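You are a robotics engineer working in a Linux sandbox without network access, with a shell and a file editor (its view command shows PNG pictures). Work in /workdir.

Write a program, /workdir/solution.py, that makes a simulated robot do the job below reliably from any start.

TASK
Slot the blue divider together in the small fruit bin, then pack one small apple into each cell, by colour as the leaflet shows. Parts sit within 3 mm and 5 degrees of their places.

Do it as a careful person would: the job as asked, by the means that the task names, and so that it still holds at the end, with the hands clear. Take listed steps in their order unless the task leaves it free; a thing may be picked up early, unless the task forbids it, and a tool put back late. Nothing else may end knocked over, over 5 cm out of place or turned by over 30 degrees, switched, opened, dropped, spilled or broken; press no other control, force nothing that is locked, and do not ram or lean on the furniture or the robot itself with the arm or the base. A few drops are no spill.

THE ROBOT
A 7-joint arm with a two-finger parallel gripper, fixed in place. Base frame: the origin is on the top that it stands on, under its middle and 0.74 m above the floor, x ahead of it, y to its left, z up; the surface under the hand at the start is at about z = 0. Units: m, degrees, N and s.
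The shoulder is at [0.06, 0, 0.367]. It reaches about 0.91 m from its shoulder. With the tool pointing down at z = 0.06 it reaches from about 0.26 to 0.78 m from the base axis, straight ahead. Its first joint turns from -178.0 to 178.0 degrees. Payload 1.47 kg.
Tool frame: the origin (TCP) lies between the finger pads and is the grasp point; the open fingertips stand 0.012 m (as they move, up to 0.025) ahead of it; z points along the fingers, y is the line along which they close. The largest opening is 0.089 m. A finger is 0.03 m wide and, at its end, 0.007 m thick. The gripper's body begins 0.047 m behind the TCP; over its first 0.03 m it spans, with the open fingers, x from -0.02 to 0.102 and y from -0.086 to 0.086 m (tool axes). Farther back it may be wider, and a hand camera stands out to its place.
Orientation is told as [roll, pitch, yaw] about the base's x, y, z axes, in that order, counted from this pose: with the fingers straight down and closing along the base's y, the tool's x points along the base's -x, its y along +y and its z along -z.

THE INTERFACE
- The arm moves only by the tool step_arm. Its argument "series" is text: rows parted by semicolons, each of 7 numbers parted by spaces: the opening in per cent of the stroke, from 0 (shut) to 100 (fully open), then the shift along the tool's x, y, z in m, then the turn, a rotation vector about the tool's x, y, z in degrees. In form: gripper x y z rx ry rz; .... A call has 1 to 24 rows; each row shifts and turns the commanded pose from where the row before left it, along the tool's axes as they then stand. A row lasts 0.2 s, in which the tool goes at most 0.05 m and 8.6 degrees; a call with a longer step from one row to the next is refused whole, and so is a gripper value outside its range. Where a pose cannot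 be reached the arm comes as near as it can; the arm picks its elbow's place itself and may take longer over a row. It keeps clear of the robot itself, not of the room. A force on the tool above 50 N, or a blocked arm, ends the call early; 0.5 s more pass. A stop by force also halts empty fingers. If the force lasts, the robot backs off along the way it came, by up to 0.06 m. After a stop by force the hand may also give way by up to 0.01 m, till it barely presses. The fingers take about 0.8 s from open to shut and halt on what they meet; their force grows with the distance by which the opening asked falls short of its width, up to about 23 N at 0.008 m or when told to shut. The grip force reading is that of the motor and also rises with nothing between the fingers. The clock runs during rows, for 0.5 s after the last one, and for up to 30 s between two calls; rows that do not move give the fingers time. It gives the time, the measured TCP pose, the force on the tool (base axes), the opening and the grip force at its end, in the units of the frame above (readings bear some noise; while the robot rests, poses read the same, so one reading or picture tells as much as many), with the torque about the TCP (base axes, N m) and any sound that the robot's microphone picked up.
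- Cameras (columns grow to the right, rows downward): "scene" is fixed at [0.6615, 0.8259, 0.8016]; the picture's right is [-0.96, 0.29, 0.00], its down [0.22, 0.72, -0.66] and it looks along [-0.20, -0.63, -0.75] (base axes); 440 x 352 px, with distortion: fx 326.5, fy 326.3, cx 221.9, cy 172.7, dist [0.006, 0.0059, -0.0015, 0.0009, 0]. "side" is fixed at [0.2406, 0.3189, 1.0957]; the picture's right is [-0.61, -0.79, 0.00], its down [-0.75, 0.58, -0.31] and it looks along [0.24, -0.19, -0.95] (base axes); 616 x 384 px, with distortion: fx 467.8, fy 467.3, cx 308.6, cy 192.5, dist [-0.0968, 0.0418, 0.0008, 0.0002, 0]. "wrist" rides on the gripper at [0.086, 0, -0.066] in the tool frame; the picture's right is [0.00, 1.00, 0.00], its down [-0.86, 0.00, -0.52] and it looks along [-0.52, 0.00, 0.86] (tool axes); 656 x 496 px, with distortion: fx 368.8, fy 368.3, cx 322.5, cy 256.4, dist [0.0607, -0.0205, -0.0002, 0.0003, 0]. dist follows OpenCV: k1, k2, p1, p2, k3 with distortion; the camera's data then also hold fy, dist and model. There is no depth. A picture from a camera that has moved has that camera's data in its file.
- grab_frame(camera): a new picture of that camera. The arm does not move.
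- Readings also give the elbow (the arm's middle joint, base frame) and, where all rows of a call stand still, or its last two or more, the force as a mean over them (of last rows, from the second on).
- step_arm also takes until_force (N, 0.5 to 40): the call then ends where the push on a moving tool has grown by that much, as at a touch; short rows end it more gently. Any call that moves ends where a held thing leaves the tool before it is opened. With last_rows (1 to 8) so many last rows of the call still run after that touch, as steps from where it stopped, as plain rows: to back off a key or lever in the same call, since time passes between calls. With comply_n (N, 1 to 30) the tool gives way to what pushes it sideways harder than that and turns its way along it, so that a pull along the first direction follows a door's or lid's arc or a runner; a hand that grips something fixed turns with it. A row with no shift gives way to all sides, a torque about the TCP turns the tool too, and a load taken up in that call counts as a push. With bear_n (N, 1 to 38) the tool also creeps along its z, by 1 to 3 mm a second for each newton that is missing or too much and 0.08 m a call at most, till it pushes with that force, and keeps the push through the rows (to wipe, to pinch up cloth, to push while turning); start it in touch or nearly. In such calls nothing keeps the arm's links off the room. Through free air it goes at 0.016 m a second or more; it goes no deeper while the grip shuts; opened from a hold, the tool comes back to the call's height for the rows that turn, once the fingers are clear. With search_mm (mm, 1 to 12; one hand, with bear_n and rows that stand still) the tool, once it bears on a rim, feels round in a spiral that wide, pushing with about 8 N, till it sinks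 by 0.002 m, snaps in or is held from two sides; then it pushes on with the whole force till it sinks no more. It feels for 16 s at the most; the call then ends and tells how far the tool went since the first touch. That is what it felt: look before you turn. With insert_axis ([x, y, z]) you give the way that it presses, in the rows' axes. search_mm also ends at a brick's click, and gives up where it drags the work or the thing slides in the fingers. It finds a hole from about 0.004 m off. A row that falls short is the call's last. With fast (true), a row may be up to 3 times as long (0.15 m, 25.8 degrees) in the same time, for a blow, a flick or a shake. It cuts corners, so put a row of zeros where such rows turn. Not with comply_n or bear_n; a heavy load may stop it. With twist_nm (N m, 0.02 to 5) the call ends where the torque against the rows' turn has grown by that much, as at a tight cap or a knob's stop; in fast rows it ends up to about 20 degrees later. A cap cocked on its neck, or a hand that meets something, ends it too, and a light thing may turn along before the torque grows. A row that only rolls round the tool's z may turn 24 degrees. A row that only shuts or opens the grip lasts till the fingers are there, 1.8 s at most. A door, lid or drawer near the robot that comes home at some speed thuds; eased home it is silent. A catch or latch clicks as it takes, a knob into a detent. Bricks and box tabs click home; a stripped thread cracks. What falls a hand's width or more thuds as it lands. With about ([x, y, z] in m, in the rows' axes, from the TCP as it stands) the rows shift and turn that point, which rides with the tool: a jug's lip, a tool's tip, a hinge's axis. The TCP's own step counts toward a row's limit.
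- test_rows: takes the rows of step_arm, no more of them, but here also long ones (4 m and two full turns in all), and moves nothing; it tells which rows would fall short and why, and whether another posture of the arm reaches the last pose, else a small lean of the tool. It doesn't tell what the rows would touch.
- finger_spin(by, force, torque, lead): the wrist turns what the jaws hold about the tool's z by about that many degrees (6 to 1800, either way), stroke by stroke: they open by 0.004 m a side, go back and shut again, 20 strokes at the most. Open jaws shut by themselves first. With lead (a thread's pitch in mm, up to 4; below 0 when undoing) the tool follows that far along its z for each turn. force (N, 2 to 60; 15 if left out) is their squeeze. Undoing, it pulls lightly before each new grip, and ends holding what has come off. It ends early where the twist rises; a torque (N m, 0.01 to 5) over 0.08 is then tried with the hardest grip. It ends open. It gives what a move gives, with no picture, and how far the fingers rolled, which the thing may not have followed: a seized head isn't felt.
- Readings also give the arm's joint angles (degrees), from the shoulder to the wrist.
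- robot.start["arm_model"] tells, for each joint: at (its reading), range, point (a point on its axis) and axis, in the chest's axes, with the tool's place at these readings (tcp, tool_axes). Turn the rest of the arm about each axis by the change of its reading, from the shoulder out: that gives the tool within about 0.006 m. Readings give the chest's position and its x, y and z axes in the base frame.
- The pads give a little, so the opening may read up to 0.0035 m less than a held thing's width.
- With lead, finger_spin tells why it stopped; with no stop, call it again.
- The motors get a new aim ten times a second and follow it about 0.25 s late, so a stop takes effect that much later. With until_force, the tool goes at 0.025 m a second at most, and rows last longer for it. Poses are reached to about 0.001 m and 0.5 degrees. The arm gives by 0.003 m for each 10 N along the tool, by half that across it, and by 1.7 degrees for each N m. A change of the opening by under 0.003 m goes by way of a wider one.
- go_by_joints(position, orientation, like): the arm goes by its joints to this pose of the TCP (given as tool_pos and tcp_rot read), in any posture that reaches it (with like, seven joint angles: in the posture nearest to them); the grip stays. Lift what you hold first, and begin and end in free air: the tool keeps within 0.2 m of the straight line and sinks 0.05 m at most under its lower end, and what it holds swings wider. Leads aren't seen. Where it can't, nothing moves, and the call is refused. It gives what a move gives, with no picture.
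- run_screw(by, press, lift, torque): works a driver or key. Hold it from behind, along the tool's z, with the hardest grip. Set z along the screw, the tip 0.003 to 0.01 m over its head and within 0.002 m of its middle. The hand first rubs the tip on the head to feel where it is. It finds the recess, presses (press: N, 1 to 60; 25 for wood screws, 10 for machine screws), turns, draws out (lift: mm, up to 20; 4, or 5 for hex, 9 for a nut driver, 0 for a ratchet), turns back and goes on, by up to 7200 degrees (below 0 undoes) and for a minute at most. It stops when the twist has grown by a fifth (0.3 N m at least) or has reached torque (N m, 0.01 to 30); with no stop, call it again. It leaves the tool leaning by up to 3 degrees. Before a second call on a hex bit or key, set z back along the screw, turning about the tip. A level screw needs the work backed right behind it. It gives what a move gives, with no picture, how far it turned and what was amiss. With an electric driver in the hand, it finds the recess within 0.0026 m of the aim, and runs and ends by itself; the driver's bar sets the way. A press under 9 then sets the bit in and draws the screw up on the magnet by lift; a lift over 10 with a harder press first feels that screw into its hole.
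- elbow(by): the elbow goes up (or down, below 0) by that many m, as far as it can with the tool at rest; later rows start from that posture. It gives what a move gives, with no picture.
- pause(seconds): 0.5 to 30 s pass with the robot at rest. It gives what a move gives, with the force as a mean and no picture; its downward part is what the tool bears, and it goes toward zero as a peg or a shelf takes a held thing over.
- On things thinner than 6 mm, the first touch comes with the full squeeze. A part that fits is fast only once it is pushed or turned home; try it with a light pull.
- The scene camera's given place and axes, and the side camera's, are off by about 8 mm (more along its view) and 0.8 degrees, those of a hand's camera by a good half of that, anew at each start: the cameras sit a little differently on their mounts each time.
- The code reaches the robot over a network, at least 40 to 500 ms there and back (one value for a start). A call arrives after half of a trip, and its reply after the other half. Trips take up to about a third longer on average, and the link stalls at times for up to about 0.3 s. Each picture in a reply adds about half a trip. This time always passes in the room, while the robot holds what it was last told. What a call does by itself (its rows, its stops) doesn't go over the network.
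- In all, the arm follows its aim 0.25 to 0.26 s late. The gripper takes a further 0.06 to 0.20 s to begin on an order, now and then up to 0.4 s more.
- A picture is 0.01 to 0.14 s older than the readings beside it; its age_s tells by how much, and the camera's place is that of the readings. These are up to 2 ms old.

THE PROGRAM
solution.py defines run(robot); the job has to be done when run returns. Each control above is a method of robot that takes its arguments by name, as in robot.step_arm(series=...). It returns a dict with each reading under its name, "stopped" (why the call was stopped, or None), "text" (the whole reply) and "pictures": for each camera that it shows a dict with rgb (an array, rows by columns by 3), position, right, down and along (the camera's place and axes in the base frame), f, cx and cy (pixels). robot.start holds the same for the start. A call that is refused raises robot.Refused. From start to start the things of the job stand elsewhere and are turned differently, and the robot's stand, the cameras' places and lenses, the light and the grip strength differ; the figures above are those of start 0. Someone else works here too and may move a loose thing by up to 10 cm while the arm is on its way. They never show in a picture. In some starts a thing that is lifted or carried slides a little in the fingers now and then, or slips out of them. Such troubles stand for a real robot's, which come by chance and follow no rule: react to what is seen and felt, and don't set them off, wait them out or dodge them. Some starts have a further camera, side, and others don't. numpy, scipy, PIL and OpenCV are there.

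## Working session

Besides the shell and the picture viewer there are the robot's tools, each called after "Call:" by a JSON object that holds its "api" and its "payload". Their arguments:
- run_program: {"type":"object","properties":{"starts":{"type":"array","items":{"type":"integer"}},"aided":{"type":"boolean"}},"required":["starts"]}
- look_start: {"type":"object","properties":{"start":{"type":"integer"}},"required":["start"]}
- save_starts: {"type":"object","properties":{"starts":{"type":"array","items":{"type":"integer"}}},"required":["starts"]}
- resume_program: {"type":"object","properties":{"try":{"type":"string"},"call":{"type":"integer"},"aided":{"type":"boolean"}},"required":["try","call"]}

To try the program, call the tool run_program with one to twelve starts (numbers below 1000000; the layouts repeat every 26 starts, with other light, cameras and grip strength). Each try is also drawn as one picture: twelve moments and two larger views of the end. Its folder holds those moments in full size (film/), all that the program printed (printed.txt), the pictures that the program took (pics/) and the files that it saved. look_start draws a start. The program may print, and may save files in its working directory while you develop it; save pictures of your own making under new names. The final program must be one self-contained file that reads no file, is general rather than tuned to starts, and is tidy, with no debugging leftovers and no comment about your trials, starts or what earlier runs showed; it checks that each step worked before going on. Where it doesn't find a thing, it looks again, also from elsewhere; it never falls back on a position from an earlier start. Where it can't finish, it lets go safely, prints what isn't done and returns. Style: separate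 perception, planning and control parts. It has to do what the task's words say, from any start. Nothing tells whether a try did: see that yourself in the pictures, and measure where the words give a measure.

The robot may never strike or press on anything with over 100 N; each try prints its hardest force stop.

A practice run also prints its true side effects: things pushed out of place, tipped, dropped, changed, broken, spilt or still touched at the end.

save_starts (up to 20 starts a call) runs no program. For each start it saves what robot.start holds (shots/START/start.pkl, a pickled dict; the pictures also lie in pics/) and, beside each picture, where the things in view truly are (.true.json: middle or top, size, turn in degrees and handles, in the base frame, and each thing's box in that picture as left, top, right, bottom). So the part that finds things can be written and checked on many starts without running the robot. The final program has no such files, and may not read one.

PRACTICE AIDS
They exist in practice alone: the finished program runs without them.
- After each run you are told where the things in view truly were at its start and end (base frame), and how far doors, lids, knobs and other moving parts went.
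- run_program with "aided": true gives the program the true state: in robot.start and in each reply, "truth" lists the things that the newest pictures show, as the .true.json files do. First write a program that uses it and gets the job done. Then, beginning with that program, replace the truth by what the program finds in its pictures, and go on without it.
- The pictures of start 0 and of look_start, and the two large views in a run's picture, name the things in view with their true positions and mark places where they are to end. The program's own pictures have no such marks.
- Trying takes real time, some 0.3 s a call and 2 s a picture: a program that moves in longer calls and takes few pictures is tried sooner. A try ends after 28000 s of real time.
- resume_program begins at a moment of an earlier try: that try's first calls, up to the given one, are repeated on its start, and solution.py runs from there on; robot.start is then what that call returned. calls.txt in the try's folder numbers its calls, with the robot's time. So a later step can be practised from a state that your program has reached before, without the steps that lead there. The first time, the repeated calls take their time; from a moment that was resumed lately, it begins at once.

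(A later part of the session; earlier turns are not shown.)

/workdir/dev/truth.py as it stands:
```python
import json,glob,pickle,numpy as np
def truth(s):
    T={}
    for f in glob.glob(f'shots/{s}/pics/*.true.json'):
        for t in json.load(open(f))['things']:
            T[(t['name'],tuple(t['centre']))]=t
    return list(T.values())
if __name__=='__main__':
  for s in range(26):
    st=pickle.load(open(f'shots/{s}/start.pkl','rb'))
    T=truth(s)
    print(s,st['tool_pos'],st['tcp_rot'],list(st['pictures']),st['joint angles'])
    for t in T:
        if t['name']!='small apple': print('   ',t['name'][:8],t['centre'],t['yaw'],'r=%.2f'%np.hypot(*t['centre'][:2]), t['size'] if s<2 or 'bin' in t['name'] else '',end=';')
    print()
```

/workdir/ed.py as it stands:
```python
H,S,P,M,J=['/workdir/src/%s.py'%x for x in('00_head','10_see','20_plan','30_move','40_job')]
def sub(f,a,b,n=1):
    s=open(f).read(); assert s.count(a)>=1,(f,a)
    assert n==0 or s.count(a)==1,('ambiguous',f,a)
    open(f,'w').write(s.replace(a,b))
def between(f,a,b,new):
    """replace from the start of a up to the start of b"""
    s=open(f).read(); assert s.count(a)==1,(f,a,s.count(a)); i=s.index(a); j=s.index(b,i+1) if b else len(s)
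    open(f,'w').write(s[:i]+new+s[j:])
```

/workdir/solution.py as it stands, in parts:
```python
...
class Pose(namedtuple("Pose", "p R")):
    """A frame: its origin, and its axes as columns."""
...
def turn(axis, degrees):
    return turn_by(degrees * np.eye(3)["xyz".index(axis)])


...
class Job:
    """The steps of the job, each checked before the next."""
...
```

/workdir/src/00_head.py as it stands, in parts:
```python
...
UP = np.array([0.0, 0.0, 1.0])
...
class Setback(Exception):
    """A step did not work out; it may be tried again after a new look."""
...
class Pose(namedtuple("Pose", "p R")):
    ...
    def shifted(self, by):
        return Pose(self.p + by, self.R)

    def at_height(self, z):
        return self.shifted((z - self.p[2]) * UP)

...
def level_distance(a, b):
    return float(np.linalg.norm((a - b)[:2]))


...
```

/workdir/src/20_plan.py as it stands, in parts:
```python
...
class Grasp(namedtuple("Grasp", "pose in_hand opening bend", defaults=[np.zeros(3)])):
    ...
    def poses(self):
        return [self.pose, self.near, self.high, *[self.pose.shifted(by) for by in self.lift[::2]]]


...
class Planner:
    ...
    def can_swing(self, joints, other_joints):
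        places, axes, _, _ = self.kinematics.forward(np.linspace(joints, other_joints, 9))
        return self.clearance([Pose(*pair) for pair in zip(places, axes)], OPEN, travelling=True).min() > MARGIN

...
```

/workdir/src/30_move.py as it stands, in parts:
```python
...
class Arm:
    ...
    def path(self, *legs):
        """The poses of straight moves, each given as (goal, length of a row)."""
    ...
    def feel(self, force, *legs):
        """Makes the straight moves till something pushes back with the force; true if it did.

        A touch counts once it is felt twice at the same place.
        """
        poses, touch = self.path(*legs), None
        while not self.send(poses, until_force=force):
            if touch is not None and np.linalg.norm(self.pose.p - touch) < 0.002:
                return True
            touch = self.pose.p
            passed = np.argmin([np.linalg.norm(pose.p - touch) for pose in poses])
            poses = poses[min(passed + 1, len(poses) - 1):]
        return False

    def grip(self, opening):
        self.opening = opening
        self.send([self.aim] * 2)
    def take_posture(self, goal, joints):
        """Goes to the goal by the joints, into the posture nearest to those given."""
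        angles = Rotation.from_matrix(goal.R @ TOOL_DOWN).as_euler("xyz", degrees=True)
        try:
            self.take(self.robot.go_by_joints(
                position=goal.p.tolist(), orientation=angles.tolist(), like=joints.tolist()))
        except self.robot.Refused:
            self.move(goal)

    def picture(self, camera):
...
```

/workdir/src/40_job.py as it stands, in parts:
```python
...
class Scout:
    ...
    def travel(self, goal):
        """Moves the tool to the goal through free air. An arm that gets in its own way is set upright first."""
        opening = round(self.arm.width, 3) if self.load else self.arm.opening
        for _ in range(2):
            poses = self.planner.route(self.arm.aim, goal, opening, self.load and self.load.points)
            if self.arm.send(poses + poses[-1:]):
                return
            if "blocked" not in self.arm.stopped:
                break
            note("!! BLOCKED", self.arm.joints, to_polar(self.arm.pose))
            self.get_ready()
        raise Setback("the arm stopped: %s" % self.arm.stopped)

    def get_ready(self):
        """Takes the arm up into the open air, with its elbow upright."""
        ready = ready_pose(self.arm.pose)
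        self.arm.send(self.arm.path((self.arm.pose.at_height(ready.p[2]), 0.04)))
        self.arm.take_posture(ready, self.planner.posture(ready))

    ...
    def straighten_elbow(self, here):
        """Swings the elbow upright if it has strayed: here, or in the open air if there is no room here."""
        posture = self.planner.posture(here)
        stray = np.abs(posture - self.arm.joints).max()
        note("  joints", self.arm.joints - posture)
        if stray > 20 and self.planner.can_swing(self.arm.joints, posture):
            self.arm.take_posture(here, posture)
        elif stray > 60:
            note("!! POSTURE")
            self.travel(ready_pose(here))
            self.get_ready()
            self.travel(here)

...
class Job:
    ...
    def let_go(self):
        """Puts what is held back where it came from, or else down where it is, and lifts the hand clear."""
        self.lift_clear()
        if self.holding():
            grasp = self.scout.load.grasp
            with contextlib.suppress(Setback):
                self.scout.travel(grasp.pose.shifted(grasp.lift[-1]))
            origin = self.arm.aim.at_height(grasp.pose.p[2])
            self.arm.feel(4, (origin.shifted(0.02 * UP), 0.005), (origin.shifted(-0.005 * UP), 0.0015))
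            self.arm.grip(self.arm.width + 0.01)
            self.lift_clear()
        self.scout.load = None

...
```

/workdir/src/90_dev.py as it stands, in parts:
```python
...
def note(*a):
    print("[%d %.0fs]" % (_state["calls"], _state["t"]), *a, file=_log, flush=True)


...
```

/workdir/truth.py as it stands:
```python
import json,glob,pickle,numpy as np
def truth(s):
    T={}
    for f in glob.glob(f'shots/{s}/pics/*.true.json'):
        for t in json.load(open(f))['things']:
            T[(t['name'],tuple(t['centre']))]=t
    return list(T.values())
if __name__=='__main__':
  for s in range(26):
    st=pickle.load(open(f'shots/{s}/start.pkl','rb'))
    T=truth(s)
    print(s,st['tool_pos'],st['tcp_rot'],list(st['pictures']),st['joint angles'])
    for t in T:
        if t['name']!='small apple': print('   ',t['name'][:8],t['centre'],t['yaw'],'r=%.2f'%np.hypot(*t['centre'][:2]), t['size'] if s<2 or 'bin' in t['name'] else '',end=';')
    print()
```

Call:
{"api": "resume_program", "payload": {"try": "037_start107866", "call": 268, "aided": true}}

```text
start 107866: the program ran to its end; ended at 557 s after 3 calls; force stops 0; side effects: none; picture: runs/038_start107866/film.png
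truly, at the start (base frame, m): small fruit bin middle [0.347, 0.318, 0.028], turned -12.0 degrees; long divider strip middle [-0.059, 0.359, 0.03], turned 84.0 degrees; short divider strip middle [-0.005, 0.353, 0.03], turned 84.0 degrees; long divider strip middle [0.048, 0.347, 0.03], turned 84.0 degrees; short divider strip middle [0.102, 0.341, 0.03], turned 84.0 degrees; small apple middle [0.588, 0.235, 0.03], turned 171.0 degrees; small apple middle [0.668, 0.223, 0.029], turned -122.0 degrees; small apple middle [0.746, 0.211, 0.029], turned -55.0 degrees; small apple middle [0.599, 0.314, 0.029], turned 12.0 degrees; small apple middle [0.679, 0.301, 0.03], turned 79.0 degrees; small apple middle [0.759, 0.289, 0.029], turned 146.0 degrees; small apple middle [0.613, 0.393, 0.03], turned -147.0 degrees; small apple middle [0.692, 0.382, 0.029], turned -80.0 degrees; small apple middle [0.77, 0.369, 0.03], turned -13.0 degrees
truly, at the end (base frame, m): small fruit bin middle [0.348, 0.318, 0.028], turned -12.0 degrees; long divider strip middle [0.356, 0.356, 0.025], turned -12.0 degrees; short divider strip middle [0.391, 0.309, 0.025], turned 78.0 degrees; long divider strip middle [0.339, 0.28, 0.025], turned -12.0 degrees; short divider strip middle [0.305, 0.326, 0.025], turned 78.0 degrees; small apple middle [0.588, 0.235, 0.03], turned 171.0 degrees; small apple middle [0.246, 0.26, 0.03], turned -119.0 degrees; small apple middle [0.746, 0.211, 0.029], turned -55.0 degrees; small apple middle [0.599, 0.314, 0.029], turned 12.0 degrees; small apple middle [0.679, 0.301, 0.03], turned 79.0 degrees; small apple middle [0.418, 0.222, 0.03], turned 160.0 degrees; small apple middle [0.613, 0.393, 0.03], turned -147.0 degrees; small apple middle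 [0.277, 0.414, 0.03], turned -67.0 degrees; small apple middle [0.77, 0.369, 0.03], turned -13.0 degrees; apple tray middle [0.679, 0.302, 0.007], turned -9.0 degrees; packing leaflet middle [0.397, 0.598, 0.133], turned 1.0 degrees
joints [ 176.3   -9.3 -152.6  156.9  -10.1   -6.5   -3.6] want [ 27.4   9.3  11.  149.7  69.2  -2.2 -68.2] [ 28.2  41.7  13.8  -8.3   3.4 -21.6]
[[ 0.   0.  -0. ]
 [ 2.   0.6  2.9]
 [ 3.5  0.7  5.5]
 [ 4.5  0.3  7. ]
 [ 4.8 -0.1  7.3]
 [ 4.6 -0.6  6.4]
 [ 3.6 -0.9  4.5]
 [ 2.1 -0.8  2.1]
 [ 0.   0.  -0. ]]
1 ok [ 30.1   9.3   8.3 149.5  69.4  -1.7 -68. ]
0.5 ok [ 30.2   9.3   8.2 149.6  69.3  -1.7 -67.9]
1 ok [ 30.2   9.3   8.2 149.6  69.4  -1.7 -67.9]
```

```bash
cd /workdir && python3 - <<'EOF'
from ed import *
between(J,'''        stray = np.abs(posture - self.arm.joints).max()''','''            note("!! POSTURE")''','''        note("  joints", self.arm.joints - posture)
        if np.abs(posture - self.arm.joints).max() > 20 and self.planner.can_swing(self.arm.joints, posture):
            self.arm.take_posture(here, posture)
        if np.abs(posture - self.arm.joints).max() > 60:
''')
sub(J,'''            self.get_ready()
            self.travel(here)
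''','''            self.get_ready()
            self.travel(here)
            note("  joints after", self.arm.joints - posture)
''')
sub(M,'''            poses = poses[min(passed + 1, len(poses) - 1):]
        return False
''','''            poses = poses[min(passed + 1, len(poses) - 1):]
        if np.linalg.norm(self.pose.p - poses[-1].p) > 0.005:
            raise Setback("the arm fell short of its goal")
        return False
''')
sub(M,'''        except self.robot.Refused:
''','''        except self.robot.Refused:
            note("!! REFUSED", __import__("sys").exc_info()[1])
''')
sub(J,'''            origin = self.arm.aim.at_height(grasp.pose.p[2])
            self.arm.feel(4, (origin.shifted(0.02 * UP), 0.005), (origin.shifted(-0.005 * UP), 0.0015))
''','''            origin = self.arm.aim.at_height(grasp.pose.p[2])
            with contextlib.suppress(Setback):
                self.arm.feel(4, (origin.shifted(0.02 * UP), 0.005), (origin.shifted(-0.005 * UP), 0.0015))
''')
EOF
grep -n "feel(" src/*.py | cut -c1-170; grep -h "out of reach" runs/03[2567]*/log.txt | cut -c1-170 | head -20
```

```text
src/30_move.py:84:    def feel(self, force, *legs):
src/40_job.py:382:                self.arm.feel(4, (origin.shifted(0.02 * UP), 0.005), (origin.shifted(-0.005 * UP), 0.0015))
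src/40_job.py:411:        if self.arm.feel(2.5, (goal.shifted(0.008 * UP), 0.005), (goal.shifted(-0.012 * UP), 0.001)):
src/40_job.py:471:        self.arm.feel(3, (goal.shifted(0.02 * UP), 0.005), (goal.shifted(-0.006 * UP), 0.0015))
src/40_job.py:479:        if self.arm.feel(4 if strip.stray else 6, (grasp.pose, 0.005)):
src/40_job.py:487:        if self.arm.feel(3, (grasp.pose.shifted(-0.012 * grasp.pose.R[:, 2]), 0.005), (grasp.pose, 0.001)):
src/40_job.py:497:        self.arm.feel(2.5, (goal.shifted(0.008 * UP), 0.004), (goal.shifted(-0.01 * UP), 0.001))
src/40_job.py:516:        self.arm.feel(6, (goal.shifted(0.006 * UP), 0.004), (goal.shifted(-0.003 * UP), 0.002))
src/40_job.py:551:                self.arm.feel(8, (goal.shifted(0.006 * UP), 0.005), (goal.shifted(-0.004 * UP), 0.0015))
src/40_job.py:636:        if self.arm.feel(5, (grasp.pose, 0.005)) and self.arm.pose.p[2] - grasp.pose.p[2] > 0.005:
src/40_job.py:645:        self.arm.feel(2.5, (goal.shifted(0.006 * UP), 0.005), (goal.shifted(-0.008 * UP), 0.001))
[271 575s]   TEXT ['out of reach, approached as far as the arm can: row 4 (row 4: joint 1 at its end (1 is at the shoulder); short by 0.003 m and 2.0 degrees)']
[272 576s]   TEXT ['out of reach, approached as far as the arm can: row 2 (row 2: joint 1 at its end (1 is at the shoulder); short by 0.007 m and 0.0 degrees)']
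[273 578s]   TEXT ['out of reach, approached as far as the arm can: row 1 (row 1: joint 1 at its end (1 is at the shoulder); short by 0.003 m and 0.0 degrees)']
[276 582s]   TEXT ['out of reach, approached as far as the arm can: row 5 (row 5: joint 1 at its end (1 is at the shoulder); short by 0.005 m and 0.0 degrees)']
```

```bash
cd /workdir && sed -i 's/poses\[-1\].p) > 0.005:/poses[-1].p) > 0.006:/' src/30_move.py && python3 mkfinal.py && cat mkfinal.py | head -40 && sed -n 300,500p src/10_see.py
```

```text
unused: []
undefined: set()
lines 2199 long: []
import ast, glob, re, py_compile
lines = []
for f in sorted(glob.glob('/workdir/src/[0-8]*.py')):
    lines += [l for l in open(f) if not l.lstrip().startswith('note(') and not l.rstrip().endswith('# DEV')]
text = re.sub(r'\n{4,}', '\n\n\n', ''.join(lines)).rstrip() + '\n'
open('/workdir/solution.py', 'w').write(text)
py_compile.compile('/workdir/solution.py', doraise=True)
tree = ast.parse(text)
used = [n.id for n in ast.walk(tree) if isinstance(n, ast.Name) and isinstance(n.ctx, ast.Load)] + [n.attr for n in ast.walk(tree) if isinstance(n, ast.Attribute) and isinstance(n.ctx, ast.Load)]
defined = [n.name for n in ast.walk(tree) if isinstance(n, (ast.FunctionDef, ast.ClassDef))] + [n.id for n in ast.walk(tree) if isinstance(n, ast.Name) and isinstance(n.ctx, ast.Store)] + [n.attr for n in ast.walk(tree) if isinstance(n, ast.Attribute) and isinstance(n.ctx, ast.Store)] + [a.asname or a.name for n in ast.walk(tree) if isinstance(n, (ast.Import, ast.ImportFrom)) for a in n.names]
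print('unused:', sorted({d for d in defined if d not in used and not d.startswith('_') and d != 'run'}))
for fn in ast.walk(tree):
    if isinstance(fn, ast.FunctionDef):
        loads = {n.id for n in ast.walk(fn) if isinstance(n, ast.Name) and isinstance(n.ctx, ast.Load)}
        stores = {n.id for n in ast.walk(fn) if isinstance(n, ast.Name) and isinstance(n.ctx, ast.Store)} | {a.arg for a in fn.args.args}
        if stores - loads - {'_', 'self'}: print(fn.name, 'unused', stores - loads - {'_', 'self'})
import builtins
args = {a.arg for n in ast.walk(tree) if isinstance(n, ast.arguments) for a in n.args + n.kwonlyargs + [x for x in (n.vararg, n.kwarg) if x]} | {n.name for n in ast.walk(tree) if isinstance(n, ast.ExceptHandler)}
print('undefined:', {n.id for n in ast.walk(tree) if isinstance(n, ast.Name) and isinstance(n.ctx, ast.Load)} - set(defined) - args - set(dir(builtins)))
print('lines', text.count('\n'), 'long:', [(i + 1, len(l)) for i, l in enumerate(text.split('\n')) if len(l) > 120])


class LeafletMatch:
    """How much places (x, y, heading) look like the leaflet: colour in its pictures, paper between."""

    def __init__(self, view):
        self.view = view
        colourful = np.clip((saturation(view.smooth) - 0.18) / 0.2, 0, 1)
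        paper = (1 - colourful) * (view.smooth.max(-1) > 70)
        self.parts = list(zip(sheet_samples(), (colourful, paper)))

    def scores(self, places, every=1):
        c, s = np.cos(np.radians(places[:, 2:])), np.sin(np.radians(places[:, 2:]))
        score = 1.0
        for points, image in self.parts:
            x, y, z = points[::every].T
            world = np.stack([places[:, :1] + c * x - s * y, places[:, 1:2] + s * x + c * y, z + 0 * c], -1)
            pixels = self.view.project(world)
            score = score * np.where(self.view.inside(pixels), sample(image, pixels), 0.4).mean(1)
        return score


def spot_leaflet(view, around, reach):
    """The leaflet's pose within reach of a point, facing the robot's side, or None."""
    match = LeafletMatch(view)
    steps = np.arange(-reach, reach + 0.001, 0.025)
    places = grid(around[0] + steps, around[1] + steps, np.arange(-180, 180, 10))
    facing = wrap(places[:, 2] + 90 - bearing(places.T))
    places = places[(np.abs(facing) < 70) & (np.hypot(places[:, 0], places[:, 1]) > 0.3)]
    if len(places) == 0:
        return None
    scores = np.concatenate([match.scores(part, 5) for part in np.array_split(places, 1 + len(places) // 1000)])
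    scale = np.array([0.01, 0.01, 3.0])
    fits = [minimize(lambda v: -match.scores((v * scale)[None])[0], place / scale, method="Nelder-Mead",
                     options={"initial_simplex": place / scale + np.vstack([np.zeros(3), np.eye(3)]), "xatol": 0.02})
            for place in places[np.argsort(-scores)[:8]]]
    best = min(fits, key=lambda fit: fit.fun)
    x, y, heading = best.x * scale
    return upright(x, y, 0, heading) if -best.fun > 0.36 else None


def sheet_colour(view, leaflet, place, radius):
    """The apple colour that is printed at a place on the leaflet, or None."""
    points = leaflet.apply(on_sheet(place + radius * grid(*[np.linspace(-0.7, 0.7, 5)] * 2)))
    shares = {colour: view.share(colour, points) or 0.0 for colour in APPLE_COLOURS}
    colour = max(shares, key=shares.get)
    return colour if shares[colour] > 0.5 else None


def read_leaflet(view, leaflet):
    """The colour for each (column, row) of the picture "from above" and the colours' order; or None."""
    pitch = CELL_PITCH * PLAN_HALF / BIN_OUTER
    plan = {cell: sheet_colour(view, leaflet, PLAN + pitch * cell, 0.005) for cell in CELLS}
    if None in plan.values():
        return None
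    icons = [sheet_colour(view, leaflet, np.array(place), 0.007) for place in STEP_ICONS]
    return plan, list(dict.fromkeys([colour for colour in icons if colour] + list(APPLE_COLOURS)))


def behind_leaflet(view, leaflet, point):
    """Whether the leaflet's sheet is what the view shows in the point's direction."""
    right, up = on_sheet(np.eye(2))
    axes = np.array([right, up, np.cross(right, up)])
    eye, end = leaflet.local([view.camera.p, point]) @ axes.T
    if eye[2] * end[2] >= 0:
        return False
    x, y, _ = eye + (end - eye) * eye[2] / (eye[2] - end[2])
    return abs(x) < LEAFLET_WIDTH / 2 and 0 < y < LEAFLET_SHEET


# ---- the strips ----------------------------------------------------------------------

def spot_colour(view, colour, z, keep):
    """The middle of the largest gathering of a colour at the height z among the points kept."""
    pixels = np.argwhere(view.mask(colour))[:, ::-1]
    pixels = pixels[::max(1, len(pixels) // 1500)]
    if len(pixels) < 20:
        return None
    points = view.on_level(pixels, z)
    points = points[keep(points)]
    if len(points) < 20:
        return None
    near = np.linalg.norm(points[:, None] - points[None], axis=-1) < 0.16
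    return points[near[near.sum(1).argmax()]].mean(0)


def blue_outline(view, pixels, hidden):
    """A blue patch's outline, its border found to a part of a pixel."""
    patch = np.zeros(view.rgb.shape[:2], np.uint8)
    patch[pixels[:, 1].astype(int), pixels[:, 0].astype(int)] = 1
    border = np.vstack(cv2.findContours(patch, cv2.RETR_EXTERNAL, cv2.CHAIN_APPROX_NONE)[0])[:, 0].astype(float)
    soft = cv2.GaussianBlur(patch.astype(np.float32), (0, 0), 1.5)
    normals = -unit(np.column_stack([sample(np.gradient(soft, axis=a), border) for a in (1, 0)]) + 1e-9)
    edges, clear = find_edges(view, view.rgb[..., 2] - view.rgb[..., 0], border, normals, 2.5, 20)
    return Outline(view, np.where(clear[:, None], edges, border), hidden)


def blue_patches(view, hidden):
    """The patches outside the hidden part that are blue at their core. A strip's shaded faces are only bluish."""
    closed = cv2.morphologyEx((view.mask("bluish") > hidden).astype(np.uint8), cv2.MORPH_CLOSE, np.ones((5, 5)))
    return [pixels for pixels in blobs(closed, 200) if sample(view.mask("blue"), pixels).mean() > 0.4]


def notch_contrast(view, strip):
    """By what share the blue is weaker where the strip's notches should be than beside them."""
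    x, edge = NOTCHES[strip.kind]
    along = (x * SIDES[:, None] + np.linspace(-0.009, 0.009, 19)).ravel()
    pixels = view.project(strip.pose.apply(grid(along, [0], edge * np.array([0.016, 0.0175, 0.019]))))
    blue = sample(view.rgb[..., 2] - view.rgb[..., 0], pixels).reshape(2, 19, 3).mean(-1)
    beside = np.minimum(blue[:, :3].mean(1), blue[:, -3:].mean(1))
    return float(np.mean([1 - row[5:14].min() / level for row, level in zip(blue, beside) if level > 15] or 0))


def fit_strip(outlines, kind, pose_of, guesses, scales):
    """The strip that fits the outlines best, with its pose given by some numbers; and its errors."""
    def errors(v, measures=(Outline.errors, Outline.border_errors)):
        pose = pose_of(v)
        return np.concatenate([measure(outline, pose.apply(corners)) / outline.view.pixels_per_metre(pose.p)
                               for outline in outlines for measure in measures])

    def refine(guess, loss):
        return least_squares(lambda v: np.append(errors(v), 3e-5 * (v - guess) / scales), guess,
                             loss=loss, f_scale=0.0005, x_scale=scales, max_nfev=40)

    corners = strip_corners(kind)
    fit = min((refine(refine(guess, "soft_l1").x, "cauchy") for guess in guesses), key=lambda fit: fit.cost)
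    return Strip(kind, pose_of(fit.x)), np.abs(errors(fit.x, [Outline.errors]))


def find_standing_strips(view, floor):
    """The strips that stand apart on their edges at the height floor. One end may be hidden."""
    def pose_of(v):
        return upright(v[0], v[1], floor + STRIP_HEIGHT / 2, v[2]) @ rolled(v[3], -STRIP_HEIGHT / 2)

    strips = []
    for pixels in blue_patches(view, view.plate):
        points = view.on_level(pixels[::3], floor + 0.75 * STRIP_HEIGHT)
        along = main_axis(points)
        if not 0.14 < np.ptp(points @ along) < 0.33 or not view.inside(pixels, 2).all():
            continue
        outlines = [blue_outline(view, pixels, view.plate)]
        guesses = [np.array([*points.mean(0)[:2], bearing(along), lean]) for lean in (-6, 6)]
        long, short = (fit_strip(outlines, kind, pose_of, guesses, [0.001, 0.001, 0.5, 2]) for kind in STRIP_LENGTH)
        if outlines[0].known.all():
            strip, errors = min(long, short, key=lambda fit: fit[1].max())
        else:
            strip, errors = long if notch_contrast(view, long[0]) > 0.15 else short
        DBG.append((strip, errors.max(), notch_contrast(view, long[0]), outlines[0].known.all()))  # DEV
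        _, aside, above = strip.pose.local(view.camera.p)
        if errors.max() < 0.005 and abs(roll_of(strip.pose)) < 20 and abs(aside) < 0.6 * above:
            strips.append(strip)
    return strips


def stray_outline(view, known, bin_pose, keep):
    """The outline of the blue that the known strips do not account for, at the places kept; or None."""
    def pixels_of(points):
        return np.round(view.project(points.reshape(-1, 3))).astype(np.int32)

    covered = view.plate.astype(np.uint8)
    for strip in known:
        slab = strip.pose.apply(strip_face(strip.kind)[:, None] * 1.03 + grid([0], 0.006 * SIDES, [0]))
        cv2.fillConvexPoly(covered, cv2.convexHull(pixels_of(slab)), 1)
    patches = [pixels for pixels in blue_patches(view, covered) if keep(view.on_level(pixels.mean(0), BIN_RIM / 2)[0])]
    if not patches:
        return None
    rim = np.array([[-1, -1], [-1, 1], [1, 1], [1, -1]])
    cv2.fillPoly(covered, [pixels_of(bin_pose.apply(np.column_stack([rim * half, [BIN_RIM] * 4])))
                           for half in (BIN_INNER, BIN_OUTER)], 1)
    large = [pixels for pixels in patches if len(pixels) > 0.12 * len(patches[0])]
    return blue_outline(view, np.vstack(large), covered)


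def stray_place(outline):
    """The rough middle and heading of the strip that an outline may show."""
    ends = outline.view.on_level(outline.extremes, BIN_RIM / 2)
    along = main_axis(ends)
    return upright(*(ends[(ends @ along).argmin()] + ends[(ends @ along).argmax()]) / 2, bearing(along))


def fit_stray_strip(outlines, kind):
    """The strip, in any pose, that the outlines from several views show; or None.

    Its frame is so chosen that its top edge leans or lies towards -y.
    """
    def pose_of(v):
        return Pose(v[:3], turn("z", v[3]) @ turn("y", v[4]) @ turn("x", v[5]))

    note("  known", [round(outline.known.mean(), 2) for outline in outlines])
    if max(outline.known.mean() for outline in outlines) < 0.3:
        return None
    rough = stray_place(outlines[0])
    guesses = [np.array([*rough.p, rough.heading, 0, roll]) for roll in (30, 90, 150)]
    strip, errors = fit_strip(outlines, kind, pose_of, guesses, [0.001, 0.001, 0.002, 0.5, 1, 3])
    note("  stray fit", kind, strip.pose.p, round(strip.pose.heading, 1), "pitch", round(-57.3 * strip.pose.R[2, 0], 1), "roll", round(roll_of(strip.pose), 1), np.percentile(errors, [50, 80, 100]) * 1000)
    if np.percentile(errors, 80) > 0.002 or not -0.003 < strip.pose.p[2] < 0.1:
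        return None
    pose = max((strip.pose @ rolled(over) for over in (0, 180)),
               key=lambda pose: sum(notch_contrast(outline.view, Strip(kind, pose)) for outline in outlines))
    return Strip(kind, pose @ upright(0, 0, 0, 180 * (roll_of(pose) < 0)), True)
```

```bash
cd /workdir && cat > /tmp/m1.py <<'EOF'
import sys,re,glob; sys.path.insert(0,'/workdir')
from lib import *
from truth import truth
for d in sorted(glob.glob('/workdir/runs/0[23]*')):
    run=d.split('/')[-1]
    if run[:3] not in ('020','021','022','027','035','036','037'): continue
    TT=truth(int(run.split('start')[1])%26)
    T=np.array([t['centre'] for t in TT if t['name']=='small apple']); S=np.array([t['centre'] for t in TT if 'divider' in t['name']]); B=[t for t in TT if 'bin' in t['name']][0]
    out=[]
    for l in open(d+'/log.txt'):
        k=re.match(r'\[(\d+) .*\] apple (red|yellow|green) \[(.*)\]',l)
        if k:
            p=np.array(k[3].split(),float); e=np.linalg.norm(T-p,axis=1).min()
            if e>0.006: out.append('apple@%s %.0f'%(k[1],e*1000))
        k=re.match(r'\[(\d+) .*\] strips (.*)',l)
        if k:
            for a in re.findall(r'array\(\[(.*?)\]',k[2]):
                p=np.array(a.split(','),float); e=np.linalg.norm(S-p,axis=1).min()
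                if e>0.012: out.append('strip@%s %.0f'%(k[1],e*1000))
        k=re.match(r'\[(\d+) .*\] bin \[(.*?)\]',l)
        if k:
            e=level_distance(np.array(k[2].split(),float),np.array(B['centre']))
            if e>0.004: out.append('bin %.0f'%(e*1000))
        k=re.match(r'\[(\d+) .*\] bin moved \[(.*?)\]',l)
        if k and np.linalg.norm(np.array(k[2].split(),float))>5: out.append('binmoved@%s %s'%(k[1],k[2]))
    if out: print(run,out[:8])
EOF
python3 /tmp/m1.py
```

```text
020_start52013 ['strip@82 15']
020_start52020 ['strip@74 13', 'strip@74 13', 'strip@111 19', 'strip@111 19', 'strip@144 20']
020_start52025 ['strip@64 15', 'strip@69 14', 'strip@74 14', 'strip@76 14', 'strip@79 14', 'strip@92 15', 'strip@96 14']
021_start52026 ['strip@134 19']
021_start52033 ['strip@68 14', 'strip@114 14']
021_start52037 ['strip@65 12', 'strip@74 15', 'strip@97 17', 'strip@102 17']
021_start52045 ['strip@133 18']
021_start52048 ['strip@29 13', 'strip@31 13', 'strip@33 16', 'strip@35 15', 'strip@37 14', 'strip@39 16', 'strip@44 14', 'strip@51 15']
027_start52057 ['apple@362 82']
027_start52067 ['strip@136 13', 'strip@136 13', 'strip@172 20']
027_start52074 ['apple@351 98', 'apple@360 98']
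035_start78000 ['strip@106 14', 'strip@143 19']
036_start90287 ['strip@99 13', 'strip@133 18']
037_start107866 ['apple@284 12']
037_start108829 ['strip@142 12']
037_start109792 ['strip@140 13']
```

```bash
cd /workdir && for r in 035_start78000 036_start90287 037_start108829; do grep -E "\] strips|gripped strip" runs/$r/log.txt | sed 's/array//g; s/np.float64//g' | cut -c1-250; echo; done
```

```text
[33 44s] strips [('short', ([0.6095, 0.3623, 0.0302]), 127.3, 0), ('long', ([0.6524, 0.3952, 0.0302]), 127.3, 0), ('short', ([0.6963, 0.4281, 0.0302]), 127.3, -3)]
[40 55s] gripped strip 0.0028 [-0.3561  0.     20.6902] polar [33.7123  0.7121  0.0509 86.4351  0.      0.    ]
[70 108s] strips [('long', ([0.7388, 0.4607, 0.0302]), -52.7, 0), ('short', ([0.6958, 0.4283, 0.0302]), -52.7, 0), ('short', ([0.6095, 0.3627, 0.0302]), -52.7, 0)]
[75 121s] gripped strip 0.006 [-0.7153  0.     22.058 ] polar [ 34.126    0.8094   0.0484  86.8058   1.4487 -25.9596]
[106 176s] strips [('short', ([0.7041, 0.4343, 0.0302]), -52.5, 0), ('short', ([0.6214, 0.3716, 0.0302]), -52.6, -4)]
[113 189s] gripped strip 0.0028 [ 0.1815  0.     20.4091] polar [33.5072  0.6748  0.0508 86.0698  0.      0.    ]
[143 244s] strips [('short', ([0.7114, 0.4389, 0.0299]), 126.9, 11)]
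[149 255s] gripped strip 0.0031 [-1.2587  0.     21.7712] polar [ 33.9521   0.7815   0.049   87.0677   0.9208 -17.9764]

[28 46s] strips [('long', ([0.7977, 0.409 , 0.03  ]), 144.5, 0), ('short', ([0.7037, 0.2768, 0.03  ]), 144.5, 0), ('long', ([0.7345, 0.3204, 0.03  ]), 144.5, 2), ('short', ([0.7672, 0.3658, 0.03  ]), 144.5, -3)]
[35 57s] gripped strip 0.003 [-2.5534  0.     19.7818] polar [ 25.699    0.7454   0.0501  61.2025 -15.7739  -8.6709]
[66 114s] strips [('long', ([0.7973, 0.4093, 0.03  ]), 144.5, 0), ('short', ([0.7035, 0.2771, 0.03  ]), 144.5, 0), ('short', ([0.7666, 0.3658, 0.03  ]), 144.5, -2)]
[71 125s] gripped strip 0.005 [42.4215  0.     35.8326] polar [ 31.9776   0.8136   0.048   71.3468  -8.2347 -28.5113]
[99 178s] strips [('short', ([0.7722, 0.3746, 0.0297]), 144.2, 10), ('short', ([0.7098, 0.2882, 0.03  ]), 144.2, 4)]
[104 187s] gripped strip 0.0029 [ 0.1756  0.     20.4991] polar [23.976   0.7122  0.0506 59.7769  0.      0.    ]
[133 238s] strips [('short', ([0.7764, 0.3802, 0.0297]), -35.9, -11)]
[138 249s] gripped strip 0.0032 [-3.1164  0.     19.7888] polar [ 28.1765   0.8055   0.0478  67.9708 -14.5464 -25.8671]

[28 50s] strips [('long', ([ 0.8247, -0.2456,  0.0298]), 74.1, 0), ('short', ([ 0.6686, -0.2013,  0.0298]), 74.1, 0), ('long', ([ 0.7198, -0.2156,  0.0298]), 74.1, 2), ('short', ([ 0.7735, -0.2314,  0.0298]), 74.1, -2)]
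[34 62s] gripped strip 0.003 [ 0.7141  0.     21.9114] polar [-18.0953   0.695    0.0505  87.788    0.       0.    ]
[67 129s] strips [('long', ([ 0.8245, -0.2456,  0.0298]), 74.1, 0), ('short', ([ 0.6684, -0.2014,  0.0298]), 74.1, 0), ('short', ([ 0.7732, -0.2312,  0.0298]), 74.1, -2)]
[74 144s] gripped strip 0.0047 [ 0.3494  0.     22.2274] polar [-17.834    0.7937   0.0487  88.0891   0.7336 -21.9878]
[108 211s] strips [('short', ([ 0.781 , -0.2342,  0.0295]), 74.2, 10), ('short', ([ 0.6782, -0.205 ,  0.0298]), 74.2, 5)]
[114 223s] gripped strip 0.0026 [ 0.3303  0.     20.9114] polar [-18.3373   0.653    0.0504  87.4801   0.       0.    ]
[142 278s] strips [('short', ([ 0.7844, -0.2346,  0.0295]), -105.6, -11)]
[147 289s] gripped strip 0.0027 [-0.0741  0.     20.9994] polar [-17.9502   0.76     0.0493  87.6723   0.4874 -11.9901]
```

```bash
cd /workdir && cat > dev/slid.py <<'EOF'


_pick = Job.pick_up
_rng = np.random.default_rng(5)
_n = Counter()
def _pick_up(self, thing, *a):
    _pick(self, thing, *a)
    _n[thing] += 1
    if _n["strip"] + _n["apple"] == 1: _rng.random(int(abs(self.arm.pose.p[0]) * 1000))
    if thing == "strip" and _n[thing] <= 5:
        dx, dz, ry = _rng.choice([-7, -4, 0, 4, 7]) / 1000, _rng.choice([0, -4, -8]) / 1000, _rng.choice([-4, 0, 0, 4])
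    elif thing == "apple" and _n[thing] % 3 == 1:
        dx, dz, ry = _rng.choice([-5, 0, 5]) / 1000, _rng.choice([0, -4, -8]) / 1000, 0
    else:
        return
    note("!! SLID", thing, dx, dz, ry)
    L = self.scout.load
    self.scout.load = L._replace(in_hand=Pose(np.array([dx, 0, dz]), turn("y", ry)) @ L.in_hand)
Job.pick_up = _pick_up
EOF
cat src/[0-8]*.py src/90_dev.py dev/slid.py > solution.py && python3 -m py_compile solution.py
```

```text
(no output)
```

Call:
{"api": "run_program", "payload": {"starts": [130003,130044,130065,130090], "aided": true}}

```text
start 130003: the program ran to its end; ended at 900 s after 580 calls; force stops 0; side effects: none; picture: runs/039_start130003/film.png
truly, at the start (base frame, m): small fruit bin middle [0.383, -0.275, 0.028], turned 179.0 degrees; long divider strip middle [0.757, -0.124, 0.03], turned -68.0 degrees; short divider strip middle [0.707, -0.144, 0.03], turned -68.0 degrees; long divider strip middle [0.657, -0.164, 0.03], turned -68.0 degrees; short divider strip middle [0.607, -0.185, 0.03], turned -68.0 degrees; small apple middle [0.112, -0.209, 0.03], turned 6.0 degrees; small apple middle [0.032, -0.219, 0.029], turned 73.0 degrees; small apple middle [-0.047, -0.228, 0.029], turned 140.0 degrees; small apple middle [0.121, -0.288, 0.029], turned -153.0 degrees; small apple middle [0.042, -0.297, 0.03], turned -86.0 degrees; small apple middle [-0.039, -0.306, 0.029], turned -19.0 degrees; small apple middle [0.129, -0.368, 0.03], turned 48.0 degrees; small apple middle [0.05, -0.378, 0.029], turned 115.0 degrees; small apple middle [-0.029, -0.386, 0.03], turned -178.0 degrees; packing leaflet middle [0.331, -0.564, 0.133], turned -179.0 degrees; strip rack middle [0.682, -0.154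, 0.012], turned -158.0 degrees
truly, at the end (base frame, m): small fruit bin middle [0.385, -0.277, 0.028], turned 179.0 degrees; long divider strip middle [0.384, -0.316, 0.025], turned -1.0 degrees; short divider strip middle [0.34, -0.276, 0.025], turned -91.0 degrees; long divider strip middle [0.385, -0.238, 0.025], turned -1.0 degrees; short divider strip middle [0.428, -0.278, 0.025], turned -91.0 degrees; small apple middle [0.385, -0.197, 0.031], turned 37.0 degrees; small apple middle [0.473, -0.356, 0.03], turned 128.0 degrees; small apple middle [0.297, -0.356, 0.03], turned -149.0 degrees; small apple middle [0.385, -0.277, 0.03], turned -145.0 degrees; small apple middle [0.384, -0.355, 0.031], turned -101.0 degrees; small apple middle [0.297, -0.197, 0.03], turned 35.0 degrees; small apple middle [0.472, -0.278, 0.031], turned 72.0 degrees; small apple middle [0.475, -0.199, 0.03], turned -126.0 degrees; small apple middle [0.296, -0.275, 0.031], turned -131.0 degrees; packing leaflet middle [0.331, -0.564, 0.133], turned -179.0 degrees; apple tray middle [0.041, -0.297, 0.007], turned -174.0 degrees
The divider is in and the apples are packed.

start 130044: the program ran to its end; ended at 992 s after 582 calls; force stops 0; side effects: none; picture: runs/039_start130044/film.png
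truly, at the start (base frame, m): small fruit bin middle [0.347, 0.318, 0.028], turned -12.0 degrees; long divider strip middle [-0.059, 0.359, 0.03], turned 84.0 degrees; short divider strip middle [-0.005, 0.353, 0.03], turned 84.0 degrees; long divider strip middle [0.048, 0.347, 0.03], turned 84.0 degrees; short divider strip middle [0.102, 0.341, 0.03], turned 84.0 degrees; small apple middle [0.588, 0.235, 0.03], turned 171.0 degrees; small apple middle [0.668, 0.223, 0.029], turned -122.0 degrees; small apple middle [0.746, 0.211, 0.029], turned -55.0 degrees; small apple middle [0.599, 0.314, 0.029], turned 12.0 degrees; small apple middle [0.679, 0.301, 0.03], turned 79.0 degrees; small apple middle [0.759, 0.289, 0.029], turned 146.0 degrees; small apple middle [0.613, 0.393, 0.03], turned -147.0 degrees; small apple middle [0.692, 0.382, 0.029], turned -80.0 degrees; small apple middle [0.77, 0.369, 0.03], turned -13.0 degrees; strip rack middle [0.022, 0.35, 0.012], turned -6.0 degrees; packing leaflet middle [0.397, 0.598, 0.133], turned 1.0 degrees
truly, at the end (base frame, m): small fruit bin middle [0.348, 0.313, 0.028], turned -12.0 degrees; long divider strip middle [0.357, 0.352, 0.025], turned -12.0 degrees; short divider strip middle [0.392, 0.304, 0.025], turned 78.0 degrees; long divider strip middle [0.34, 0.275, 0.025], turned -12.0 degrees; short divider strip middle [0.306, 0.323, 0.025], turned 78.0 degrees; small apple middle [0.262, 0.331, 0.031], turned -177.0 degrees; small apple middle [0.246, 0.255, 0.03], turned -95.0 degrees; small apple middle [0.417, 0.217, 0.03], turned 41.0 degrees; small apple middle [0.348, 0.313, 0.03], turned 25.0 degrees; small apple middle [0.364, 0.388, 0.031], turned 96.0 degrees; small apple middle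 [0.451, 0.37, 0.03], turned 100.0 degrees; small apple middle [0.332, 0.236, 0.031], turned -154.0 degrees; small apple middle [0.279, 0.409, 0.03], turned -67.0 degrees; small apple middle [0.434, 0.295, 0.031], turned 49.0 degrees; strip rack middle [0.022, 0.35, 0.012], turned -6.0 degrees; packing leaflet middle [0.397, 0.598, 0.133], turned 1.0 degrees
The divider is in and the apples are packed.

start 130065: the program ran to its end; ended at 1144 s after 689 calls; force stops 0; side effects: none; picture: runs/039_start130065/film.png
truly, at the start (base frame, m): small fruit bin middle [0.389, -0.234, 0.028], turned 179.0 degrees; long divider strip middle [0.753, -0.133, 0.03], turned -83.0 degrees; short divider strip middle [0.699, -0.14, 0.03], turned -83.0 degrees; long divider strip middle [0.646, -0.146, 0.03], turned -83.0 degrees; short divider strip middle [0.592, -0.153, 0.03], turned -83.0 degrees; small apple middle [0.078, -0.172, 0.03], turned 10.0 degrees; small apple middle [-0.001, -0.188, 0.029], turned 77.0 degrees; small apple middle [-0.078, -0.202, 0.029], turned 144.0 degrees; small apple middle [0.093, -0.251, 0.029], turned -149.0 degrees; small apple middle [0.014, -0.265, 0.03], turned -82.0 degrees; small apple middle [-0.065, -0.279, 0.029], turned -15.0 degrees; small apple middle [0.183, -0.378, 0.026], turned -119.0 degrees; small apple middle [0.028, -0.345, 0.029], turned 119.0 degrees; small apple middle [-0.05, -0.359, 0.03], turned -174.0 degrees; packing leaflet middle [0.333, -0.56, 0.133], turned 179.0 degrees; apple tray middle [0.014, -0.266, 0.007], turned -170.0 degrees
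truly, at the end (base frame, m): small fruit bin middle [0.387, -0.235, 0.028], turned 179.0 degrees; long divider strip middle [0.386, -0.274, 0.025], turned -1.0 degrees; short divider strip middle [0.343, -0.234, 0.025], turned -91.0 degrees; long divider strip middle [0.388, -0.197, 0.025], turned -1.0 degrees; short divider strip middle [0.431, -0.236, 0.025], turned -91.0 degrees; small apple middle [0.389, -0.157, 0.031], turned 58.0 degrees; small apple middle [0.475, -0.316, 0.03], turned 132.0 degrees; small apple middle [0.298, -0.313, 0.03], turned -141.0 degrees; small apple middle [0.387, -0.237, 0.03], turned 112.0 degrees; small apple middle [0.386, -0.313, 0.031], turned -88.0 degrees; small apple middle [0.3, -0.155, 0.03], turned -17.0 degrees; small apple middle [0.476, -0.238, 0.031], turned -179.0 degrees; small apple middle [0.476, -0.157, 0.03], turned 3.0 degrees; small apple middle [0.3, -0.233, 0.031], turned -133.0 degrees; strip rack middle [0.672, -0.143, 0.012], turned -173.0 degrees; packing leaflet middle [0.333, -0.56, 0.133], turned 179.0 degrees
The divider is in and the apples are packed.

start 130090: the program ran to its end; ended at 1378 s after 789 calls; force stops 0; side effects: none; picture: runs/039_start130090/film.png
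truly, at the start (base frame, m): small fruit bin middle [0.289, -0.248, 0.028], turned -103.0 degrees; long divider strip middle [0.355, 0.175, 0.03], turned -7.0 degrees; short divider strip middle [0.348, 0.122, 0.03], turned -7.0 degrees; long divider strip middle [0.341, 0.068, 0.03], turned -7.0 degrees; short divider strip middle [0.335, 0.014, 0.03], turned -7.0 degrees; small apple middle [0.229, -0.525, 0.03], turned 101.0 degrees; small apple middle [0.245, -0.604, 0.029], turned 168.0 degrees; small apple middle [0.26, -0.682, 0.029], turned -125.0 degrees; small apple middle [0.308, -0.51, 0.029], turned -58.0 degrees; small apple middle [0.322, -0.588, 0.03], turned 9.0 degrees; small apple middle [0.337, -0.668, 0.029], turned 76.0 degrees; small apple middle [0.387, -0.496, 0.03], turned 143.0 degrees; small apple middle [0.403, -0.574, 0.029], turned -150.0 degrees; small apple middle [0.417, -0.652, 0.03], turned -83.0 degrees; packing leaflet middle [0.595, -0.186, 0.133], turned -85.0 degrees; strip rack middle [0.345, 0.095, 0.012], turned -97.0 degrees
truly, at the end (base frame, m): small fruit bin middle [0.288, -0.246, 0.028], turned -103.0 degrees; long divider strip middle [0.326, -0.255, 0.025], turned 77.0 degrees; short divider strip middle [0.278, -0.29, 0.025], turned -13.0 degrees; long divider strip middle [0.25, -0.237, 0.025], turned -103.0 degrees; short divider strip middle [0.297, -0.203, 0.025], turned -13.0 degrees; small apple middle [0.212, -0.229, 0.031], turned 105.0 degrees; small apple middle [0.384, -0.179, 0.03], turned 170.0 degrees; small apple middle [0.344, -0.349, 0.03], turned -93.0 degrees; small apple middle [0.288, -0.247, 0.03], turned 8.0 degrees; small apple middle [0.364, -0.263, 0.031], turned 38.0 degrees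; small apple middle [0.191, -0.316, 0.03], turned 79.0 degrees; small apple middle [0.307, -0.162, 0.031], turned 145.0 degrees; small apple middle [0.231, -0.141, 0.03], turned -86.0 degrees; small apple middle [0.267, -0.331, 0.031], turned -77.0 degrees; packing leaflet middle [0.595, -0.186, 0.133], turned -85.0 degrees; strip rack middle [0.345, 0.095, 0.012], turned -97.0 degrees
Looking again, because the strip did not enter its grooves.
Looking again, because the strip did not enter its grooves.
The divider is in and the apples are packed.
```

```bash
cd /workdir && for d in runs/039*; do echo == $d; grep -E "SETBACK|STOP|TEXT|NOT THERE|Traceback|Error|!!|THREADING|inserted|pressed" $d/log.txt | cut -c1-120; done
```

```text
== runs/039_start130003
[37 54s] !! SLID strip 0.0 -0.004 0
[54 82s] inserted [ 0.2811 -0.2133 -3.5721  0.      0.1    -0.0504]
[63 100s] pressed 0.0 -1.1
[75 119s] !! SLID strip -0.004 -0.004 0
[97 158s] inserted [ 0.4286  0.5066 -4.0998 -0.     -0.1    -0.0367]
[106 174s] pressed 0.0 -1.3
[118 190s] !! SLID strip 0.004 -0.004 -4
[145 236s] inserted [ 1.0515 -0.818  -9.7195 -0.2942  0.0002 -0.0833]
[152 249s] pressed 0.0 -1.3
[163 265s] !! SLID strip -0.004 -0.008 0
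[184 302s] inserted [ 0.2078  0.0848 -8.1986  0.     -0.2     0.0174]
[192 316s] pressed 0.0 -0.9
[209 338s] !! SLID apple 0.005 -0.008 0
[282 459s] !! SLID apple -0.005 -0.004 0
[346 558s] !! POSTURE
[362 584s] !! SLID apple -0.005 -0.004 0
[439 699s] !! SLID apple 0.005 0.0 0
[513 806s] !! SLID apple 0.0 0.0 0
[580 900s] !! SCORE strips 4 1.0 tilt 0 apples 9 [1.5, 2.1, 2.8] tilts [0, 0]
== runs/039_start130044
[38 66s] !! SLID strip -0.004 -0.008 4
[60 108s] inserted [-0.8429  0.3736 -7.112   0.1929 -0.1002 -0.1007]
[67 121s] pressed 0.0 -0.7
[79 142s] !! SLID strip -0.007 -0.008 4
[107 196s] inserted [-0.3213  0.0482 -7.7653 -0.0969  0.2     0.0457]
[115 212s] pressed 0.0 -0.8
[129 234s] !! SLID strip 0.0 -0.004 4
[152 277s] inserted [-0.6705  0.1399 -3.4517 -0.106   0.0001 -0.0858]
[159 291s] pressed 0.0 -0.7
[172 312s] !! SLID strip 0.007 -0.008 0
[205 376s] inserted [ 0.2372  0.1429 -7.3871  0.1    -0.1     0.0408]
[213 391s] pressed 0.0 -0.8
[227 413s] !! SLID apple -0.005 -0.008 0
[301 535s] !! SLID apple -0.005 -0.004 0
[372 653s] !! SLID apple 0.005 0.0 0
[442 769s] !! SLID apple -0.005 -0.008 0
[517 885s] !! SLID apple -0.005 -0.008 0
[582 992s] !! SCORE strips 4 1.3 tilt 0 apples 9 [1.5, 1.5, 1.7] tilts [0, 0]
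== runs/039_start130065
[40 62s] !! SLID strip 0.007 -0.008 -4
[70 118s] inserted [-0.4198  0.2057 -8.1055  0.2111 -0.1003 -0.1605]
[78 133s] pressed 0.0 -1.0
[92 156s] !! SLID strip -0.004 -0.004 -4
[120 209s] inserted [ 0.0316 -0.4634 -3.1166  0.102  -0.2    -0.0288]
[127 222s] pressed 0.0 -0.9
[140 242s] !! SLID strip 0.0 0.0 0
[157 273s] inserted [ 0.0034  0.1756 -0.0997  0.3     0.0001  0.0416]
[165 287s] pressed 0.0 -0.9
[177 306s] !! SLID strip -0.007 -0.004 0
[209 366s] inserted [-0.9583 -0.0144 -3.9958  0.2995 -0.3005 -0.175 ]
[217 380s] pressed 0.0 -1.0
[234 405s] !! SLID apple -0.005 -0.008 0
[306 520s] !! SLID apple -0.005 -0.008 0
[390 661s] !! SLID apple 0.005 0.0 0
[468 789s] !! SLID apple 0.005 0.0 0
[549 922s] !! SLID apple -0.005 -0.004 0
[628 1046s] !! SLID apple -0.005 -0.008 0
[689 1143s] !! SCORE strips 4 1.0 tilt 0 apples 9 [1.5, 1.6, 2.0] tilts [0, 0]
== runs/039_start130090
[23 37s] !! REFUSED it found no way there; nothing moved
[40 65s] !! SLID strip -0.004 -0.004 0
[69 119s] inserted [ 0.2403 -0.5705 -3.5916  0.1     0.0001  0.1266]
[78 135s] pressed 0.0 -0.2
[92 159s] !! SLID strip -0.004 0.0 0
[121 214s] THREADING an end of the strip stands beside its groove
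[141 251s] THREADING an end of the strip stands beside its groove
[158 282s] THREADING an end of the strip stands beside its groove
[161 287s] SETBACK the strip did not enter its grooves
[188 340s] !! SLID strip 0.004 -0.008 0
[217 398s] inserted [-0.289  -0.2445 -9.     -0.0998  0.2001 -0.0877]
[226 414s] pressed 0.0 -0.2
[237 434s] !! SLID strip 0.007 -0.008 4
[267 490s] THREADING an end of the strip stands beside its groove
[304 556s] THREADING an end of the strip stands beside its groove
[331 605s] THREADING an end of the strip stands beside its groove
[334 611s] SETBACK the strip did not enter its grooves
[362 659s] !! SLID strip 0.007 0.0 0
[394 718s] inserted [-0.0759 -0.1029 -0.0998 -0.1     0.     -0.0317]
[403 736s] pressed 0.0 -0.0
[431 786s] inserted [ 0.2442 -0.3222 -0.0943  0.      0.      0.0146]
[441 806s] pressed 0.0 -0.3
[456 829s] !! SLID apple 0.0 -0.004 0
[531 959s] !! SLID apple 0.0 -0.004 0
[609 1087s] !! SLID apple -0.005 -0.004 0
[692 1224s] !! SLID apple 0.005 -0.008 0
[771 1352s] !! SLID apple 0.0 0.0 0
[788 1377s] !! SCORE strips 4 1.1 tilt 0 apples 9 [1.6, 1.7, 2.3] tilts [0, 0]
```

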